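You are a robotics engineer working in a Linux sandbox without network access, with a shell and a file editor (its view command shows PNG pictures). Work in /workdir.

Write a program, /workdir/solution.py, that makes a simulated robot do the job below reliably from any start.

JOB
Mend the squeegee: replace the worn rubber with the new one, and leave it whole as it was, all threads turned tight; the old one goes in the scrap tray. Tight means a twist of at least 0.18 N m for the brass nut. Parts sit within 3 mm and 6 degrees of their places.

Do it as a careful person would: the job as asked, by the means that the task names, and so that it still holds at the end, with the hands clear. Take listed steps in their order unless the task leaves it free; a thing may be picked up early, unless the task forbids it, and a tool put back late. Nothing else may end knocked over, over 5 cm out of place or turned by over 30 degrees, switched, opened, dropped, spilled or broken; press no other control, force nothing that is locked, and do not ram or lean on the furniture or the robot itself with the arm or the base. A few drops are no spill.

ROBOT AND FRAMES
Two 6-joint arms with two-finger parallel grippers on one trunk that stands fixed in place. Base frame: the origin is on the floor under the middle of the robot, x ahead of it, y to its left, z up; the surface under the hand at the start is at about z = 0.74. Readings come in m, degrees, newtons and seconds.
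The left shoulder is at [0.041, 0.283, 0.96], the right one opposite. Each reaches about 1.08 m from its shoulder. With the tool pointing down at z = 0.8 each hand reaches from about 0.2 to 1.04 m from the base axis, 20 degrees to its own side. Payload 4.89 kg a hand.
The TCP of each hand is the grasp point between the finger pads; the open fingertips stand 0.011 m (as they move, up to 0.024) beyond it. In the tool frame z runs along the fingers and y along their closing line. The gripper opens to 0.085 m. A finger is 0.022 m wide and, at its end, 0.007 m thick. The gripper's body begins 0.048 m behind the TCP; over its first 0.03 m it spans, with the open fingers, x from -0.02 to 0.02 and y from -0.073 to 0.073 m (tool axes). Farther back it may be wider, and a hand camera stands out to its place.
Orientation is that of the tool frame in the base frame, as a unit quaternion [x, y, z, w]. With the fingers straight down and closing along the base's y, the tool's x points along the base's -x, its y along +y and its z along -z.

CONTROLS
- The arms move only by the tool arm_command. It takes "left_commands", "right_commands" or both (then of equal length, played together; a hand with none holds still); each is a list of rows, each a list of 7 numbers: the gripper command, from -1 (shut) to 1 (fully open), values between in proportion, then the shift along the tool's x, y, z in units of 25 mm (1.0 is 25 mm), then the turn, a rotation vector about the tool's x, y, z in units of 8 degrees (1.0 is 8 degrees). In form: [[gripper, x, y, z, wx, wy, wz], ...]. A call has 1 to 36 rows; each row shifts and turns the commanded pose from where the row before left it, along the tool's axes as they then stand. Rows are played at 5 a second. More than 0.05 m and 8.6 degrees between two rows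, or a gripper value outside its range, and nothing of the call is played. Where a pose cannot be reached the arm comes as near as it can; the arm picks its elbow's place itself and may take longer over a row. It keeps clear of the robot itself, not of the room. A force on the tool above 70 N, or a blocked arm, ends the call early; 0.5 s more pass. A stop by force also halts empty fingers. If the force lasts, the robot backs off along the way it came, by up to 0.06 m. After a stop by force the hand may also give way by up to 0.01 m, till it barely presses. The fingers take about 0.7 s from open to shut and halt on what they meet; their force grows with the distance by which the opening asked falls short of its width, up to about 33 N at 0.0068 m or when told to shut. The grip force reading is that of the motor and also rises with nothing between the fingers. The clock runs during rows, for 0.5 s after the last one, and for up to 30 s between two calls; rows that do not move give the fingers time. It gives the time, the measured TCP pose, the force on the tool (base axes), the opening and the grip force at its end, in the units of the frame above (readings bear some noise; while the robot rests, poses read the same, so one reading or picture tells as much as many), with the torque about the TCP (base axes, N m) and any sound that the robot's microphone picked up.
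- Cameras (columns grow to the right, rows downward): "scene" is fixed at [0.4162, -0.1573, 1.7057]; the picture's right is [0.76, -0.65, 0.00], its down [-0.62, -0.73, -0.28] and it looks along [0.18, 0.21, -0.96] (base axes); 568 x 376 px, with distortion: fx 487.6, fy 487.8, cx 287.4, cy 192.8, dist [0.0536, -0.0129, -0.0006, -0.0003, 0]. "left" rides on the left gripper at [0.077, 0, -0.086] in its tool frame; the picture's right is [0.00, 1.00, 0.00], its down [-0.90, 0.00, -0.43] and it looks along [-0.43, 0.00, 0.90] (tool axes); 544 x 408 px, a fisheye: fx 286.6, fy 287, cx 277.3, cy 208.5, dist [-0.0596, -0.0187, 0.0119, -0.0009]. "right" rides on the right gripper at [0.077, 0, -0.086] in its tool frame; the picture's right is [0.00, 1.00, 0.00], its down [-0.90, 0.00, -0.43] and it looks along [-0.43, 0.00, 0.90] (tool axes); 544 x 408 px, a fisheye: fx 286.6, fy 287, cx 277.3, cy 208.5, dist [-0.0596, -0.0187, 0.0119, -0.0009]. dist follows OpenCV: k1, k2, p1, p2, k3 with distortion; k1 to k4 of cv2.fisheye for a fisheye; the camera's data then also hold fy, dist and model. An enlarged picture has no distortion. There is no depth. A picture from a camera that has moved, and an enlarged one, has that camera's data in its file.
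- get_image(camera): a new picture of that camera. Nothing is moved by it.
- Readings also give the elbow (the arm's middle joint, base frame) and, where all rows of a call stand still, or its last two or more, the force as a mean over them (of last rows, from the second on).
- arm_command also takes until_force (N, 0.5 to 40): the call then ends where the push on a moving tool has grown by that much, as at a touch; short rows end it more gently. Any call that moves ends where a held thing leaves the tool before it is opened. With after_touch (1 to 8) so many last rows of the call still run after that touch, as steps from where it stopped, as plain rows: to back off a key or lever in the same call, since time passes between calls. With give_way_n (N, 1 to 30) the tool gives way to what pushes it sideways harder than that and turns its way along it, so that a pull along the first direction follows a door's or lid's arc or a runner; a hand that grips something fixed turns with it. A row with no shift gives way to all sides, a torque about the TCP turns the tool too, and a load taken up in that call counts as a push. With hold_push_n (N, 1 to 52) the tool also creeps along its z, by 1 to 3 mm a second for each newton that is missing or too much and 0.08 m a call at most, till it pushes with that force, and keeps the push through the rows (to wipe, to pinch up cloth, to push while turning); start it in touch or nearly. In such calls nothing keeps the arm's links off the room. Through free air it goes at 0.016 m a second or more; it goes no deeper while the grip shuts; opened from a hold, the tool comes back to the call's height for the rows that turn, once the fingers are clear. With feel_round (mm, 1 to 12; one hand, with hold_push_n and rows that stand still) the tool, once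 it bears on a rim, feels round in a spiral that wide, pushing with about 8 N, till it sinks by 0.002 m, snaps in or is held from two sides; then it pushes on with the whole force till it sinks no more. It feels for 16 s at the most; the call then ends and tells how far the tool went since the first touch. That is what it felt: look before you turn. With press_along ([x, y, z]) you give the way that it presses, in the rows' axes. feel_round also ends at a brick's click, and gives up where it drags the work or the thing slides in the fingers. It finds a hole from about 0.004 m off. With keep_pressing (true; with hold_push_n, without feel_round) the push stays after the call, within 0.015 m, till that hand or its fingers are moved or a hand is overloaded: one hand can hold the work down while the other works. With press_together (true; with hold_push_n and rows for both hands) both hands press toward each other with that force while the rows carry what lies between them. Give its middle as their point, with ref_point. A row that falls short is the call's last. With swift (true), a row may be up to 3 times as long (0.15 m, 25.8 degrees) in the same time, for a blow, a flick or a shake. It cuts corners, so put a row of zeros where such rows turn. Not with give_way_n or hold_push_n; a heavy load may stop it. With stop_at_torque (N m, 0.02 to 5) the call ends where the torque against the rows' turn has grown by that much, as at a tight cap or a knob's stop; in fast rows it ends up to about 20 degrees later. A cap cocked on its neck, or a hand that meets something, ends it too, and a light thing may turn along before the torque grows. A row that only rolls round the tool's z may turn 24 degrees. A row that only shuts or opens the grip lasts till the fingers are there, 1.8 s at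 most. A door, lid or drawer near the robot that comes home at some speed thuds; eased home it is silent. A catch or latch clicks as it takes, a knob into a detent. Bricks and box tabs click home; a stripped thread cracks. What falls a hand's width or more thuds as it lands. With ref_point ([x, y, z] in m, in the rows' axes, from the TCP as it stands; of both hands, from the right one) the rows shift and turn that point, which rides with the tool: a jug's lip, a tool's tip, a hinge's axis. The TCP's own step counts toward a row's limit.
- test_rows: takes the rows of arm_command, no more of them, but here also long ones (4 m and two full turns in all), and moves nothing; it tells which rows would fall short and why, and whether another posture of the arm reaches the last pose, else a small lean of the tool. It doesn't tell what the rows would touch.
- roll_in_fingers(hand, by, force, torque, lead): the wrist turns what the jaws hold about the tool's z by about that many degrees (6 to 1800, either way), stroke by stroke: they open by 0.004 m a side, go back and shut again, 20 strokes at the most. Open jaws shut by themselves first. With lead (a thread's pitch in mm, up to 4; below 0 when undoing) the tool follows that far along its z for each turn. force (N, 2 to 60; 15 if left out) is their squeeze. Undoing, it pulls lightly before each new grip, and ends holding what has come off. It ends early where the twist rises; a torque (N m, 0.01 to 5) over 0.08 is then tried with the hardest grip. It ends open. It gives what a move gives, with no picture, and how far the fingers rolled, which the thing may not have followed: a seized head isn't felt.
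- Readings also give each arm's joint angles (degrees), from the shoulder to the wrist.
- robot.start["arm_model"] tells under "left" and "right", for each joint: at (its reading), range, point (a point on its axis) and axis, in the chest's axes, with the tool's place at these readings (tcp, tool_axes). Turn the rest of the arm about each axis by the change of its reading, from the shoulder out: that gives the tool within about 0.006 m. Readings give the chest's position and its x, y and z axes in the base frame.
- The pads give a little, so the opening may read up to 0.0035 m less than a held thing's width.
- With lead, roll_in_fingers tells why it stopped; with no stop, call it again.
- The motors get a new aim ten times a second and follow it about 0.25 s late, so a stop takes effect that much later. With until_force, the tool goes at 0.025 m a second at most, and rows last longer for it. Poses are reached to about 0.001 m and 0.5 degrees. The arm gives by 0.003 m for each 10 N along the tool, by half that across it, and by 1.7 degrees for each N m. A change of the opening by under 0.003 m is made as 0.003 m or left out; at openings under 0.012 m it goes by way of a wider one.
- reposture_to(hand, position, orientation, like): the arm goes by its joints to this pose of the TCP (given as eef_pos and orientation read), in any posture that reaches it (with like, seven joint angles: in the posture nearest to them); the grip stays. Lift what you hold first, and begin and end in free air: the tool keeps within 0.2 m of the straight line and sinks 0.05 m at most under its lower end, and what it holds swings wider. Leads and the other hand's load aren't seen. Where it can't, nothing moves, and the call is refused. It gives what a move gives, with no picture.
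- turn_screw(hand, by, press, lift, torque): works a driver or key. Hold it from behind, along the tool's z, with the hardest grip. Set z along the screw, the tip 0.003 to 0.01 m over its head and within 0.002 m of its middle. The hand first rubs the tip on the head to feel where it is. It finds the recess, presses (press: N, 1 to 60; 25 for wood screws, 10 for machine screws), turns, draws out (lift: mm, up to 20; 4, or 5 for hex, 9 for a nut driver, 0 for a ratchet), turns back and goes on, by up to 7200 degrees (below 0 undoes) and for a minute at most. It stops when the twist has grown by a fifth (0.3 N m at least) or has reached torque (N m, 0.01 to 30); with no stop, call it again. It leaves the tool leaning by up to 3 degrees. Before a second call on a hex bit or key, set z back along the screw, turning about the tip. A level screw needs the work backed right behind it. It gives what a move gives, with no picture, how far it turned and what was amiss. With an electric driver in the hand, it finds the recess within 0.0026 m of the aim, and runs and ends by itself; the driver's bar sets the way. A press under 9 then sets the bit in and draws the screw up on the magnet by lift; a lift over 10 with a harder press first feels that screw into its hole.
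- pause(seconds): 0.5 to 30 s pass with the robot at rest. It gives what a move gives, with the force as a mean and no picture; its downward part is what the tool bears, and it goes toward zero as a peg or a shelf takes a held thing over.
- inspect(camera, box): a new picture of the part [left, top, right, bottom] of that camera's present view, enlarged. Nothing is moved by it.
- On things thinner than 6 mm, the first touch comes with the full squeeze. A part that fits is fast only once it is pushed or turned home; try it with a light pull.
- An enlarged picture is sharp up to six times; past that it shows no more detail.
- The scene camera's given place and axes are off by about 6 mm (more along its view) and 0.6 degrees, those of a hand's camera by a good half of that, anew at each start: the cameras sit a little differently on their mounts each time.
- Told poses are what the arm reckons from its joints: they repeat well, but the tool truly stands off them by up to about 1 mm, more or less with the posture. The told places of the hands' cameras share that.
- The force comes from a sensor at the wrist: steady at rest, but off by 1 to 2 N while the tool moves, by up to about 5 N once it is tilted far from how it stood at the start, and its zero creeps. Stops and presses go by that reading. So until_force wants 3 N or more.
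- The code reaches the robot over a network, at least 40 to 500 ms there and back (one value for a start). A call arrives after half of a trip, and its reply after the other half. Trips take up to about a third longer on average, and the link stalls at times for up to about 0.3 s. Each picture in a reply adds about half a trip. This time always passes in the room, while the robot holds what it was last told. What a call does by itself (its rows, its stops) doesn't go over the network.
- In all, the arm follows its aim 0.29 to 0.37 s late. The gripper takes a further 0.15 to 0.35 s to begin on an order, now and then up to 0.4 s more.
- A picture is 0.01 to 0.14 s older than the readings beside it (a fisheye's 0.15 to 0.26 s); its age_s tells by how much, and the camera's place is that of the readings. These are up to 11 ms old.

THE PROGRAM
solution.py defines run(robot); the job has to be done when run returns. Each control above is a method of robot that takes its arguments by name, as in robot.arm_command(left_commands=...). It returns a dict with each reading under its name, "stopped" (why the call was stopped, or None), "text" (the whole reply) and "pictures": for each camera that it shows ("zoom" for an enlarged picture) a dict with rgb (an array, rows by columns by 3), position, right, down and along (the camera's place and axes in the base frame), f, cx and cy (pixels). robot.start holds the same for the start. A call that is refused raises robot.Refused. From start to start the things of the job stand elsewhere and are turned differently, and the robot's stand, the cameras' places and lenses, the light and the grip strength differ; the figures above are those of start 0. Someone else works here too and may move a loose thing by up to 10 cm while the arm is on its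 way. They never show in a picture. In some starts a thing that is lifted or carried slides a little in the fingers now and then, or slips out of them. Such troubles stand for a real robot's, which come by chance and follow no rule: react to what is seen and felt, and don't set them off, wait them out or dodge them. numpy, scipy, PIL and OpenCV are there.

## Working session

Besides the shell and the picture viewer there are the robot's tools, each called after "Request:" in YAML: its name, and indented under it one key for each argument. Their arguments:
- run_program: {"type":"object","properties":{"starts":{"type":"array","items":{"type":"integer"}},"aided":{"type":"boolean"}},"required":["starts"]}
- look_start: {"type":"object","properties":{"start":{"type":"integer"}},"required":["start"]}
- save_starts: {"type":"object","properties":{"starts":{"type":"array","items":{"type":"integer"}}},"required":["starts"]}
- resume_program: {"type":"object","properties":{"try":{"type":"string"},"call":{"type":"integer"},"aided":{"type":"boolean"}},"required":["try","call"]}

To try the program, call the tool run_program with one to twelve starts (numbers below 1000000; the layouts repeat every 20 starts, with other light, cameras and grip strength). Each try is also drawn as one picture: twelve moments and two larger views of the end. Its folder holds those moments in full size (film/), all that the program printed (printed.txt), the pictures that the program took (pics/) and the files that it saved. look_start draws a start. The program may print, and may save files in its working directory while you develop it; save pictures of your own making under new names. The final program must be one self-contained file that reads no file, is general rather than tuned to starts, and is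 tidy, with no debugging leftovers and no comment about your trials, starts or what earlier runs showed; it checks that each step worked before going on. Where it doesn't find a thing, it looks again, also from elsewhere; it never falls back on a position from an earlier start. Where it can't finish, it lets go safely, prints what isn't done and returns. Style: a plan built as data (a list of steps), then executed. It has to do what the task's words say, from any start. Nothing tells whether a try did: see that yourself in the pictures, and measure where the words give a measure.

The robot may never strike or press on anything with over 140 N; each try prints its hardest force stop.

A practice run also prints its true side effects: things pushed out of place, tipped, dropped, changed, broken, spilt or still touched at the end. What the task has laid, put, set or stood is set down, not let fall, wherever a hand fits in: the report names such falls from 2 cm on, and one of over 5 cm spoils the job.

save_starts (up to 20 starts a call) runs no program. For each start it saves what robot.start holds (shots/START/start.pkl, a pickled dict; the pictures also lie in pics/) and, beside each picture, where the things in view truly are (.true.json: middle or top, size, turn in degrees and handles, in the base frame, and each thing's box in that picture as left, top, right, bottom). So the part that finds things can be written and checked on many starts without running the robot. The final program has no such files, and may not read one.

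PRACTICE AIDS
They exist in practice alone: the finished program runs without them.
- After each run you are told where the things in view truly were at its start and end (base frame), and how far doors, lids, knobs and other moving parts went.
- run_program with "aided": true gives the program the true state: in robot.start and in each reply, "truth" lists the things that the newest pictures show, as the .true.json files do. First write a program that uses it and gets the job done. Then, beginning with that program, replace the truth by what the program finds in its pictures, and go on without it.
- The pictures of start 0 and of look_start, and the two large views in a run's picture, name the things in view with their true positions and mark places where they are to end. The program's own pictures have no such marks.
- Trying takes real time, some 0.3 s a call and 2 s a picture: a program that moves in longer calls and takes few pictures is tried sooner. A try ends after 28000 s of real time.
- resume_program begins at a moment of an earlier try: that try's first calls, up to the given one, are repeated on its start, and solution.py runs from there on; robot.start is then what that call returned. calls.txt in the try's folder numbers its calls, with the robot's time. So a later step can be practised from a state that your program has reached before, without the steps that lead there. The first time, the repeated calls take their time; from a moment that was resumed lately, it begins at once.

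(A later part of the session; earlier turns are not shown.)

View /workdir/runs/025_start14/film.png

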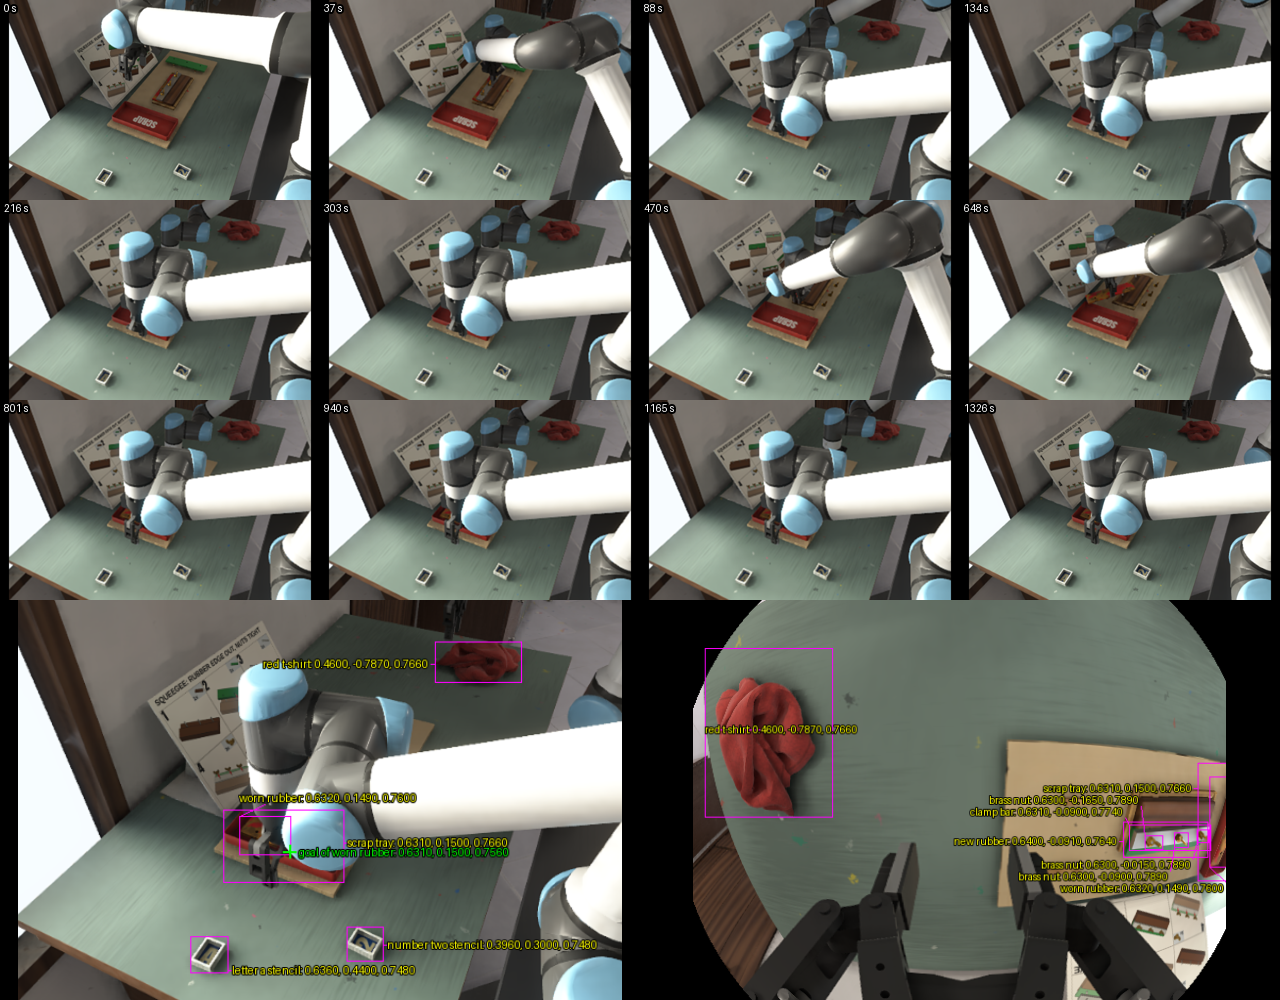

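```bash
cd /workdir && cat build.sh && wc -l src/*.py && cat src/head.py src/geometry.py src/shapes.py
```

```text
#!/bin/bash
# build.sh [extra files...]: concatenates the sources into solution.py
cd /workdir; cat src/{head,geometry,shapes,vision,arm,bench,job}.py "$@" > solution.py; python -c "import solution" && wc -l solution.py
  155 src/arm.py
  305 src/bench.py
   90 src/geometry.py
   15 src/head.py
  325 src/job.py
  186 src/shapes.py
  213 src/vision.py
 1289 total
"""Mend the squeegee: swap the worn rubber for the new one and tighten the three wing nuts.

The hand cameras find each part by its colours and then fit its edges. The job is a list of
steps (PLAN); each step looks before it acts, checks its result and is tried again if it failed.
Lengths are in metres and angles in degrees. A pose is a 4 x 4 matrix in the base frame.
"""
from collections import namedtuple
from itertools import chain

import cv2
import numpy as np
from scipy.spatial import ConvexHull
from scipy.spatial.distance import directed_hausdorff
from scipy.spatial.transform import Rotation


# ---------------------------------------------------------------- geometry

UP = np.array([0.0, 0.0, 1.0])


def frame(shift=(0, 0, 0), turn=(0, 0, 0)):
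    """Pose, or stack of poses, from a shift and a rotation vector."""
    shift, turn = np.broadcast_arrays(np.asarray(shift, float), np.asarray(turn, float))
    pose = np.tile(np.eye(4), shift.shape[:-1] + (1, 1))
    pose[..., :3, :3] = Rotation.from_rotvec(np.radians(turn).reshape(-1, 3)).as_matrix().reshape(*turn.shape, 3)
    pose[..., :3, 3] = shift
    return pose


HALF_TURN = frame(turn=180 * UP)


def level(place, yaw=0.0):
    return frame(place, yaw * UP)


def raised(pose, height):
    return frame(height * UP) @ pose


def nudged(pose, offset):
    """The pose shifted and turned in its own axes by six numbers."""
    return pose @ frame(offset[..., :3], offset[..., 3:])


def offset_between(pose, other):
    """The six numbers that nudge one pose onto another."""
    step = np.linalg.inv(pose) @ other
    return np.append(step[:3, 3], Rotation.from_matrix(step[:3, :3]).as_rotvec(degrees=True))


def placed(pose, points):
    return np.asarray(points, float) @ pose[..., :3, :3].swapaxes(-1, -2) + (
        pose[..., None, :3, 3] if pose.ndim > 2 else pose[:3, 3])


def heading(pose):
    return np.degrees(np.arctan2(pose[1, 0], pose[0, 0]))


def tilt(pose):
    return np.degrees(np.arccos(np.clip(pose[2, 2], -1, 1)))


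def leaning(pose):
    """The shortest rotation vector that takes the vertical to the pose's z."""
    return unit(np.cross(UP, pose[:3, 2])) * tilt(pose)


def upright(pose):
    return level(pose[:3, 3], heading(pose))


def facing(pose, other):
    """The pose or its half turn, whichever heads more like the other."""
    return pose if pose[:3, 0] @ other[:3, 0] > 0 else pose @ HALF_TURN


def gap_between(pose, other, points):
    """How far the outline of a thing in one pose lies from its outline in another."""
    return directed_hausdorff(placed(pose, points), placed(other, points))[0]


def wrap(angle, period=360.0):
    return (angle + period / 2) % period - period / 2


def unit(vectors):
    return vectors / np.maximum(np.linalg.norm(vectors, axis=-1, keepdims=True), 1e-12)


def grid(xs, ys, zs):
    return np.stack(np.meshgrid(xs, ys, zs), axis=-1).reshape(-1, 3).astype(float)


def ring(radius, z, x=0.0, y=0.0, count=24):
    angles = np.arange(count) * 2 * np.pi / count
    return np.column_stack([x + radius * np.cos(angles), y + radius * np.sin(angles), np.full(count, z)])


def outline(half_x, half_y, z, y=0.0):
    return np.vstack([grid(np.linspace(-half_x, half_x, 12), [y - half_y, y + half_y], z),
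                      grid([-half_x, half_x], y + np.linspace(-half_y, half_y, 6)[1:-1], z)])


# ---------------------------------------------------------------- the parts

class Shape:
    """A part as a camera sees it: the edges of convex pieces, rims of holes, and coloured spots.

    A spot group is (colour, weight, points); a weight below zero says "not this colour".
    """

    def __init__(self, pieces, spots, rims=(), screens=(), spacing=0.003):
        self.spots = spots
        self.hulls = [ConvexHull(piece) for piece in [*pieces, *screens]]
        edges = [edge for hull in self.hulls[:len(pieces)] for edge in self._creases(hull, spacing)]
        for rim in rims:
            tangents = unit(np.roll(rim, 1, axis=0) - np.roll(rim, -1, axis=0))
            edges += [(point, tangent, UP, np.zeros(3)) for point, tangent in zip(rim, tangents)]
        self.points, self.tangents, self.face_a, self.face_b = np.array(edges).swapaxes(0, 1)
        self.sharp = np.sum(self.face_a * self.face_b, axis=1) < 0.6

    @staticmethod
    def _creases(hull, spacing):
        for face, others in enumerate(hull.neighbors):
            for corner, other in enumerate(others):
                normals = hull.equations[[face, other], :3]
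                if face < other and normals[0] @ normals[1] < 0.9999:
                    start, end = hull.points[np.delete(hull.simplices[face], corner)]
                    count = max(1, round(np.linalg.norm(end - start) / spacing))
                    for share in (np.arange(count) + 0.5) / count:
                        yield start + share * (end - start), unit(end - start), *normals

    def visible(self, eye):
        """Which edge points show from a place given in the part's own axes."""
        rays = eye - self.points
        front_a, front_b = (np.sum(rays * face, axis=1) > 0 for face in (self.face_a, self.face_b))
        shown = np.where(self.sharp, front_a | front_b, front_a ^ front_b)
        for hull in self.hulls:
            heights = self.points @ hull.equations[:, :3].T + hull.equations[:, 3] + 1e-4
            slopes = rays @ hull.equations[:, :3].T
            crossings = -heights / np.where(slopes == 0, 1e-12, slopes)
            enter = np.where(slopes < 0, crossings, 0).max(axis=1)
            leave = np.where(slopes >= 0, crossings, 1).min(axis=1)
            shown &= np.maximum(enter, 0) >= leave
        return shown


# Colours are stretches in the plane of log(R/G) and log(G/B), counted from the board's colour:
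# from, to and width.
GREY = (-0.11, -0.20)
COLOURS = {
    'brass': [((0.11, 0.50), (0.14, 0.80), 0.07), ((0.14, 0.80), (0.30, 1.40), 0.12)],
    'worn': [((0.22, 0.46), (1.30, -0.30), 0.09), ((0.16, 0.25), (0.22, 0.46), 0.07),
             ((0.80, -0.26), (1.30, -0.30), 0.05)],
    'green': [((-0.90, 0.40), (-0.55, 0.20), 0.16)],
    'steel': [((-0.14, -0.24), (-0.08, -0.17), 0.07)],
    'handle': [((0.15, 0.0), (0.35, 0.08), 0.07)],
    'red': [((0.55, -0.12), (0.90, -0.10), 0.13)],
}
BOARD_COLOUR = np.array([0.15, 0.25])

# Heights count from the top of the clamp bar in its seat.
BOARD = -0.027
CRADLE_TOP = -0.015
LEDGE = -0.019
RIDGE_TOP = -0.003
STUD_TOP = 0.0097
BAR_HEIGHT = 0.74 + 0.012 - BOARD  # table, board and squeegee; measured by touch before it is relied on

STUD_X = (-0.075, 0.0, 0.075)
HALF_LENGTH = 0.11
HUB_WIDTH = 0.014
WING_SPAN = 0.033
PITCH = 0.001
TRAY_DEPTH = 0.024
TRAY_INSIDE = (0.128, 0.052)
ON_BOARD = np.array([0.008, 0.005, 0, 0, 0, 6])  # the steps of a search for a thing that lies flat at a known height


class Part:
    """A loose thing of the job.

    `rest` is the height of its origin when it lies on the board, `rise` how much higher it may lie,
    and `spread` the steps in which a search shifts and turns it. A fit is worth a closer look if the
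    share of its edges that show in the pictures is over `doubtful`, and is trusted at half as much again.
    """

    def __init__(self, name, shape, rest, rise, spread, doubtful=0.4):
        self.name, self.shape, self.rest, self.rise, self.spread = name, shape, rest, rise, np.array(spread)
        self.doubtful, self.certain = doubtful, 1.5 * doubtful


class Strip(Part):
    """A flat part with three holes. Its origin is its middle, x runs along it, the holes lie toward -y.

    The sides of a shiny strip mirror what is round it, so only its top face is matched.
    """

    def __init__(self, name, colour, width, thickness, hole_radius, hole_offset=0.0, shiny=False):
        self.colour, self.width, self.thickness, self.shiny = colour, width, thickness, shiny
        self.hole_radius, self.hole_offset = hole_radius, hole_offset
        self.corners = grid([-HALF_LENGTH, HALF_LENGTH], [-width / 2, width / 2], [-thickness / 2, thickness / 2])
        super().__init__(name, self.squeezed(width), BOARD + thickness / 2, 0.04, (0.008, 0.005, 0.006, 6, 4, 6))

    def squeezed(self, width):
        """Its shape between jaws that stand this wide."""
        top, half = self.thickness / 2, width / 2
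        inside = grid(np.linspace(-0.107, 0.107, 12), np.linspace(0.003 - half, half - 0.003, 4), top)
        around = outline(HALF_LENGTH + 0.006, half + 0.006, 0)
        return Shape([grid([-HALF_LENGTH, HALF_LENGTH], [-half, half], [top - 0.0001 if self.shiny else -top, top])],
                     [(self.colour, 0.6, inside), (self.colour, -0.4, around)],
                     rims=[ring(self.hole_radius, top, x, -self.hole_offset * width / self.width) for x in STUD_X],
                     spacing=0.005)


NEW = Strip('new rubber', 'green', 0.052, 0.009, 0.004, hole_offset=0.010)
WORN = Strip('worn rubber', 'worn', 0.052, 0.009, 0.004, hole_offset=0.010)
BAR = Strip('clamp bar', 'steel', 0.030, 0.010, 0.0035, shiny=True)
SEATS = {strip: frame([0, strip.hole_offset, foot + strip.thickness / 2])
         for strip, foot in ((NEW, LEDGE), (WORN, LEDGE), (BAR, -BAR.thickness))}


def hub(x=0.0):
    return np.vstack([ring(HUB_WIDTH / 2, 0, x), ring(HUB_WIDTH / 2, 0.010, x)])


def wing(side):
    profile = [(0.0055, 0.002), (0.0133, 0.006), (0.0165, 0.011), (0.0162, 0.020), (0.0106, 0.020), (0.0055, 0.010)]
    return np.array([(side * r, y, z) for r, z in profile for y in (-0.0018, 0.0018)])


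def nut_shape(spots, turn):
    return Shape([placed(turn, piece) for piece in (hub(), wing(-1), wing(1))],
                 [('brass', weight, placed(turn, points)) for weight, points in spots],
                 rims=[ring(0.00325, 0.010)] if tilt(turn) == 0 else [], spacing=0.0015)


# A nut's origin is the middle of its foot, with the wings along x. A toppled nut is turned by TOPPLE.
TOPPLE = frame(turn=[105, 0, 0])
ON_WINGS = grid([-0.015, -0.012, -0.009, 0.009, 0.012, 0.015], 0, [0.010, 0.014])
NUT = Part('brass nut',
           nut_shape([(0.35, ring(0.0053, 0.010, count=10)), (0.35, ON_WINGS),
                      (-0.3, np.vstack([grid([-0.015, 0.015], [-0.007, 0.007], [0.008, 0.014]),
                                        grid([-0.004, 0.004], [-0.012, 0.012], 0.006)]))], np.eye(4)),
           BOARD, 0.03, (0.003, 0.003, 0.003, 0, 0, 15))
TOPPLED = Part('toppled nut',
               nut_shape([(0.25, grid([-0.005, 0, 0.005], 0, [0.002, 0.008])), (0.2, ON_WINGS),
                          (0.15, grid([-0.014, 0.014], 0, 0.018)),
                          (-0.2, grid([-0.004, 0, 0.004], 0, [0.017, 0.021])),
                          (-0.2, np.vstack([grid([-0.014, 0.014], 0, [-0.001, 0.025]),
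                                            grid([-0.021, 0.021], 0, [0.008, 0.016])]))], TOPPLE),
               BOARD + 0.007, 0.03, (0.003, 0.003, 0.003, 12, 12, 15))

# The tray's origin is the middle of its rim, with x along it.
TRAY = Part('scrap tray',
            Shape([grid([-0.131, 0.131], [-0.055, 0.055], [-0.0001, 0])],
                  [('red', 0.6, outline(0.127, 0.051, 0)), ('red', -0.4, outline(0.141, 0.065, -0.004))],
                  spacing=0.006),
            BOARD + 0.028, 0.0, ON_BOARD, doubtful=0.16)

# The squeegee's origin is on the middle stud; x runs along the studs and y points to the rubber's free edge.
ALONG = np.linspace(-0.105, 0.105, 10)
SQUEEGEE = Shape([grid([-HALF_LENGTH, HALF_LENGTH], [-0.015, 0.015], [-BAR.thickness, 0]), *map(hub, STUD_X)],
                 [('steel', 0.3, grid(ALONG, [-0.011, 0.011], 0)),
                  ('steel', -0.2, outline(HALF_LENGTH + 0.006, 0.022, RIDGE_TOP)),
                  ('handle', 0.25, grid(ALONG, [-0.028, -0.058], RIDGE_TOP)),
                  ('brass', 0.25, np.vstack([ring(0.005, 0.010, x, count=6) for x in STUD_X]))],
                 rims=[ring(0.00325, 0.010, x) for x in STUD_X],
                 screens=[grid([-HALF_LENGTH, HALF_LENGTH], [-0.066, -0.017], [BOARD, RIDGE_TOP]),
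                          grid([-HALF_LENGTH, HALF_LENGTH], [-0.016, 0.036], [LEDGE, -0.009])], spacing=0.005)
STUDS = Shape([np.vstack([ring(0.003, -0.007, x), ring(0.003, STUD_TOP - 0.0011, x), ring(0.002, STUD_TOP, x)])
               for x in STUD_X],
              [('steel', 0.6, grid(STUD_X, 0, [0.002, 0.005, 0.008])),
               ('steel', -0.4, np.vstack([ring(0.008, 0.004, x, count=6) for x in STUD_X]))],
              screens=[grid([-HALF_LENGTH, HALF_LENGTH], [-0.016, 0.018], [BOARD, -0.005])], spacing=0.0015)


# The handle's ridge and the cradle round it show at every stage of the job.
RIDGE_Y = (-0.066, -0.017)
CRADLE = Shape([np.vstack([grid([-HALF_LENGTH, HALF_LENGTH], RIDGE_Y, [LEDGE, RIDGE_TOP - 0.003]),
                           grid([-0.1085, 0.1085], np.add(RIDGE_Y, [0.0015, -0.0015]), RIDGE_TOP - 0.0008),
                           grid([-0.107, 0.107], np.add(RIDGE_Y, [0.003, -0.003]), RIDGE_TOP)]),
                grid([-0.107, 0.107], [-0.078, -0.070], [BOARD, CRADLE_TOP]),
                *(grid([side * 0.113, side * 0.121], [-0.078, 0.029], [BOARD, CRADLE_TOP]) for side in (-1, 1))],
               [('handle', 0.6, grid(ALONG, np.linspace(-0.062, -0.021, 4), RIDGE_TOP)),
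                ('handle', -0.4, np.vstack([grid(ALONG, -0.076, CRADLE_TOP),
                                            grid([-0.12, 0.12], np.linspace(-0.07, 0.02, 5), CRADLE_TOP)]))],
               screens=[grid([-HALF_LENGTH, HALF_LENGTH], [-0.016, 0.016], [BOARD, 0])], spacing=0.005)
```

```bash
cd /workdir && cat src/vision.py
```

```text
# ---------------------------------------------------------------- seeing

Match = namedtuple('Match', 'points pixels normals weights')
Fit = namedtuple('Fit', 'pose colour edges')


def fingertip(opening):
    """How far the fingertips stand beyond the TCP."""
    return float(np.interp(opening, [0, 0.014, 0.03, 0.04, 0.052, 0.065, 0.0853],
                           [0.0246, 0.0249, 0.0239, 0.023, 0.0211, 0.0184, 0.0113]))


def gripper_pieces(opening):
    """Convex pieces that cover the gripper, in tool axes."""
    tip, half = fingertip(opening), opening / 2
    pieces = [grid([-0.02, 0.02], [y, y + 0.025], [-0.07, -0.047]) for y in np.arange(-3, 3) * 0.025]
    for side in (-1, 1):
        pad = grid([-0.012, 0.012], side * np.array([half - 0.001, half + 0.009]), [tip - 0.04, tip + 0.001])
        knuckle = grid([-0.016, 0.016], side * np.array([half + 0.002, half + 0.016]), tip - 0.024)
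        joint = grid([-0.02, 0.02], side * np.array([half - 0.002, half + 0.03]), tip - 0.046)
        root = grid([-0.02, 0.02], side * np.array([half * 0.35, 0.062]), -0.05)
        pieces += [pad, np.vstack([knuckle, joint]), np.vstack([joint, root])]
    return pieces


class View:
    """One picture of a hand camera. `mount` is how the camera sits off its told place."""

    def __init__(self, picture, mount, tool, opening, board=None):
        self.lens = picture
        self.told = np.eye(4)
        self.told[:3] = np.column_stack([picture[key] for key in ('right', 'down', 'along', 'position')])
        self.camera = nudged(self.told, mount)
        self.image = cv2.GaussianBlur(picture['rgb'].astype(np.float32), (0, 0), 0.7 if 'dist' in picture else 1.2)
        self.clear = self._clear_part(tool, opening)
        chroma = -np.diff(np.log(self.image + 12), axis=2)
        self.board = self._board_colour(chroma[self.clear]) if board is None else board
        glare = np.clip((self.image.min(axis=2, keepdims=True) - 190) / 50, 0, 1)
        self.chroma = (chroma - self.board) * (1 - glare) + np.array(GREY) * glare
        self.maps = {}

    @staticmethod
    def _board_colour(chroma):
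        """The commonest colour near the board's, best with grey things beside it."""
        def share(colours):
            return np.sqrt(np.mean(np.exp(-np.sum((samples - colours[:, None]) ** 2, axis=2) / 0.03 ** 2), axis=1))

        samples, steps = chroma[::60], np.arange(-0.13, 0.135, 0.01)
        colours = BOARD_COLOUR + grid(steps, steps, 0)[:, :2]
        return colours[np.argmax(share(colours) + 0.5 * share(colours + GREY))]

    def _clear_part(self, tool, opening):
        clear = np.zeros(self.image.shape[:2], np.uint8)
        if 'dist' in self.lens:
            cv2.circle(clear, (round(self.lens['cx']), round(self.lens['cy'])), round(self.lens['f'] * 0.95), 1, -1)
        else:
            clear[:] = 1
        for piece in gripper_pieces(opening):
            corners = np.clip(self.project(placed(tool, piece)), -2e4, 2e4).astype(np.int32)
            cv2.fillConvexPoly(clear, cv2.convexHull(corners), 0)
        clear[[0, -1]] = clear[:, [0, -1]] = 0
        return clear > 0

    def project(self, points, camera=None):
        camera = self.camera if camera is None else camera
        local = (points - camera[:3, 3]) @ camera[:3, :3]
        lens = self.lens
        if 'dist' in lens:
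            off_axis = np.maximum(np.hypot(local[..., 0], local[..., 1]), 1e-9)
            angle = np.arctan2(off_axis, local[..., 2])
            scale = angle * np.polyval([*lens['dist'][::-1], 1], np.minimum(angle, 1.3) ** 2) / off_axis
        else:
            scale = 1 / np.maximum(local[..., 2], 0.005)
        focus, centre = [lens['f'], lens.get('fy', lens['f'])], [lens['cx'] - 0.5, lens['cy'] - 0.5]
        return local[..., :2] * scale[..., None] * focus + centre

    def at(self, values, pixels):
        height, width = values.shape[:2]
        return values[np.clip(pixels[..., 1] + 0.5, 0, height - 1).astype(int),
                      np.clip(pixels[..., 0] + 0.5, 0, width - 1).astype(int)]

    def likeness(self, colour):
        """From 1 where the picture has this colour to -1 where it has not; 0 where it is hidden."""
        if colour not in self.maps:
            like = 0
            for start, end, width in COLOURS[colour]:
                run, offsets = np.subtract(end, start), self.chroma - start
                offsets -= np.clip(offsets @ run / (run @ run), 0, 1)[..., None] * run
                like = np.maximum(like, 1 / (1 + (np.sum(offsets ** 2, axis=2) / width ** 2) ** 2 / 2))
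            self.maps[colour] = cv2.GaussianBlur((2 * like - 1) * self.clear, (0, 0), 1.0)
        return self.maps[colour]

    def colour_score(self, shape, poses):
        return sum(weight * self.at(self.likeness(colour), self.project(placed(poses, points))).mean(axis=-1)
                   for colour, weight, points in shape.spots)

    def match(self, shape, pose, radius):
        """For each edge point in view, the most likely edge in the picture within a radius."""
        eye = self.camera[:3, 3]
        shown = shape.visible(placed(np.linalg.inv(pose), eye))
        shown &= self.at(self.clear, self.project(placed(pose, shape.points)))
        if shown.sum() < 3:
            return None
        points = shape.points[shown]
        pixels = self.project(placed(pose, points))
        along = unit(self.project(placed(pose, points + 1e-4 * shape.tangents[shown])) - pixels)
        across = along[:, ::-1] * [1, -1]
        pixel_size = np.linalg.norm(placed(pose, points) - eye, axis=1) / self.lens['f']
        span = np.maximum(radius / pixel_size, 1.5)[:, None]
        steps = np.arange(-int(span.max()) - 3, int(span.max()) + 4)
        taps = (pixels[:, None] + steps[:, None] * across[:, None]).astype(np.float32)
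        profiles = np.mean([cv2.remap(self.image, taps + np.float32(side * along[:, None]), None, cv2.INTER_LINEAR,
                                      borderMode=cv2.BORDER_REPLICATE) for side in (-1.5, 0, 1.5)], axis=0)
        slopes = np.linalg.norm(profiles[:, 2:] - profiles[:, :-2], axis=2)
        before, here, after = slopes[:, :-2], slopes[:, 1:-1], slopes[:, 2:]
        contrast = here / (np.linalg.norm(profiles[:, 2:-2], axis=2) + 60)
        strength = contrast ** 2 / (contrast ** 2 + 0.08 ** 2) * ((here >= before) & (here > after))
        offsets = steps[2:-2] + 0.5 * (before - after) / np.minimum(before + after - 2 * here, -1e-6)
        chance = strength * np.exp(-2 * (offsets / span) ** 2) * self.at(self.clear, taps[:, 2:-2])
        best = np.arange(len(points)), chance.argmax(axis=1)
        found = chance[best] > 0.03
        return Match(points, pixels + (found * offsets[best])[:, None] * across, across * pixel_size[:, None],
                     found * strength[best] / (pixel_size + 3e-4) ** 2)

    def misses(self, match, pose, camera=None):
        return np.sum((self.project(placed(pose, match.points), camera) - match.pixels) * match.normals, axis=1)


def solve(misses, weights, start, spread, tolerance):
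    """Robust least squares; `spread` says how far each unknown may lie from zero."""
    values, spread = np.array(start, float), np.maximum(spread, 1e-7)
    for _ in range(4):
        now = misses(values)
        slopes = np.column_stack([(misses(values + step) - now) * 1e3 for step in np.diag(spread) * 1e-3])
        weighted = slopes.T * weights / (1 + (now / tolerance) ** 2)
        values -= spread * np.linalg.solve(weighted @ slopes + np.eye(len(values)), weighted @ now + values / spread)
    return values


def refine(shape, views, pose, spread, radius=0.004):
    """Move a pose, within a spread in its own axes, till the shape's edges lie on those in the pictures."""
    offset, support = np.zeros(6), 0.0
    for radius in np.geomspace(radius, 0.0006, 6):
        pairs = [(view, view.match(shape, nudged(pose, offset), radius)) for view in views]
        pairs = [pair for pair in pairs if pair[1]]
        if not pairs:
            break

        def misses(values):
            return np.concatenate([view.misses(match, nudged(pose, values)) for view, match in pairs])

        weights = np.concatenate([match.weights for _, match in pairs])
        offset = solve(misses, weights, offset, spread, radius / 2)
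        support = np.mean((weights > 0) & (np.abs(misses(offset)) < 0.0005))
    pose = nudged(pose, offset)
    return Fit(pose, max(view.colour_score(shape, pose) for view in views), support)


def merit(fit):
    return fit.colour + 2 * fit.edges


def best_fit(shape, views, poses, spread, radius=0.004):
    return max((refine(shape, views, pose, spread, radius) for pose in poses), key=merit)


def search(shape, views, seeds, spread, rng):
    """The best fit of a shape: rough poses climb toward its colours, the best are fitted to its edges."""
    def score(poses):
        return sum(view.colour_score(shape, poses) for view in views)

    poses = seeds
    for keep, scale in zip((200, 100, 60, 40, 30, 20, 12, 8, 6), np.geomspace(1.2, 0.2, 9)):
        poses = poses[np.argsort(-score(poses))[:keep]]
        offsets = rng.normal(size=(len(poses), 2400 // keep, 6)) * spread * scale
        offsets[:, 0] = 0
        tries = nudged(poses[:, None], offsets)
        poses = tries[np.arange(len(poses)), score(tries).argmax(axis=1)]
    rough = best_fit(shape, views, poses, spread).pose
    poses = rough @ frame(grid(np.arange(-3, 4) * spread[0], 0, 0))
    return best_fit(shape, views, [*poses, *(poses @ HALF_TURN)], spread)


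def scatter(shape, view, centre, radius, rng, rise=0.0, lean=0.0):
    """Rough poses of any heading round a place, where the picture has the shape's main colour."""
    colour, _, points = shape.spots[0]
    places = centre + rng.uniform([-radius, -radius, 0], [radius, radius, rise], (300000, 3))
    like = view.at(view.likeness(colour), view.project(places + points[0, 2] * UP))
    places = places[np.argsort(-like - rng.uniform(0, 1.5, len(like)))[:12000]]
    return (frame(places, rng.uniform(-180, 180, (len(places), 1)) * UP)
            @ frame(turn=rng.normal(size=places.shape) * [lean, lean / 2, 0]))


def calibrate(sightings, squeegee):
    """The camera's mount and the squeegee's pose that explain views from several sides.

    A sighting is a list of views and the pose that fits them alone; the squeegee's height stays as given.
    """
    pairs = [(view, view.match(SQUEEGEE, pose, 0.0008)) for views, pose in sightings for view in views]
    pairs = [pair for pair in pairs if pair[1]]

    def misses(values):
        pose = nudged(squeegee, values[6:])
        return np.concatenate([view.misses(match, pose, nudged(view.told, values[:6])) for view, match in pairs])

    weights = np.concatenate([match.weights for _, match in pairs])
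    spread = [0.004, 0.004, 0.004, 0.3, 0.3, 0.3, 0.005, 0.005, 0, 0, 0, 2]
    values = np.zeros(12)
    for tolerance in (0.01, 0.002, 0.0005, 0.0003):
        values = solve(misses, weights, values, spread, tolerance)
    return values[:6], nudged(squeegee, values[6:]), np.median(np.abs(misses(values))[weights > 0])
```

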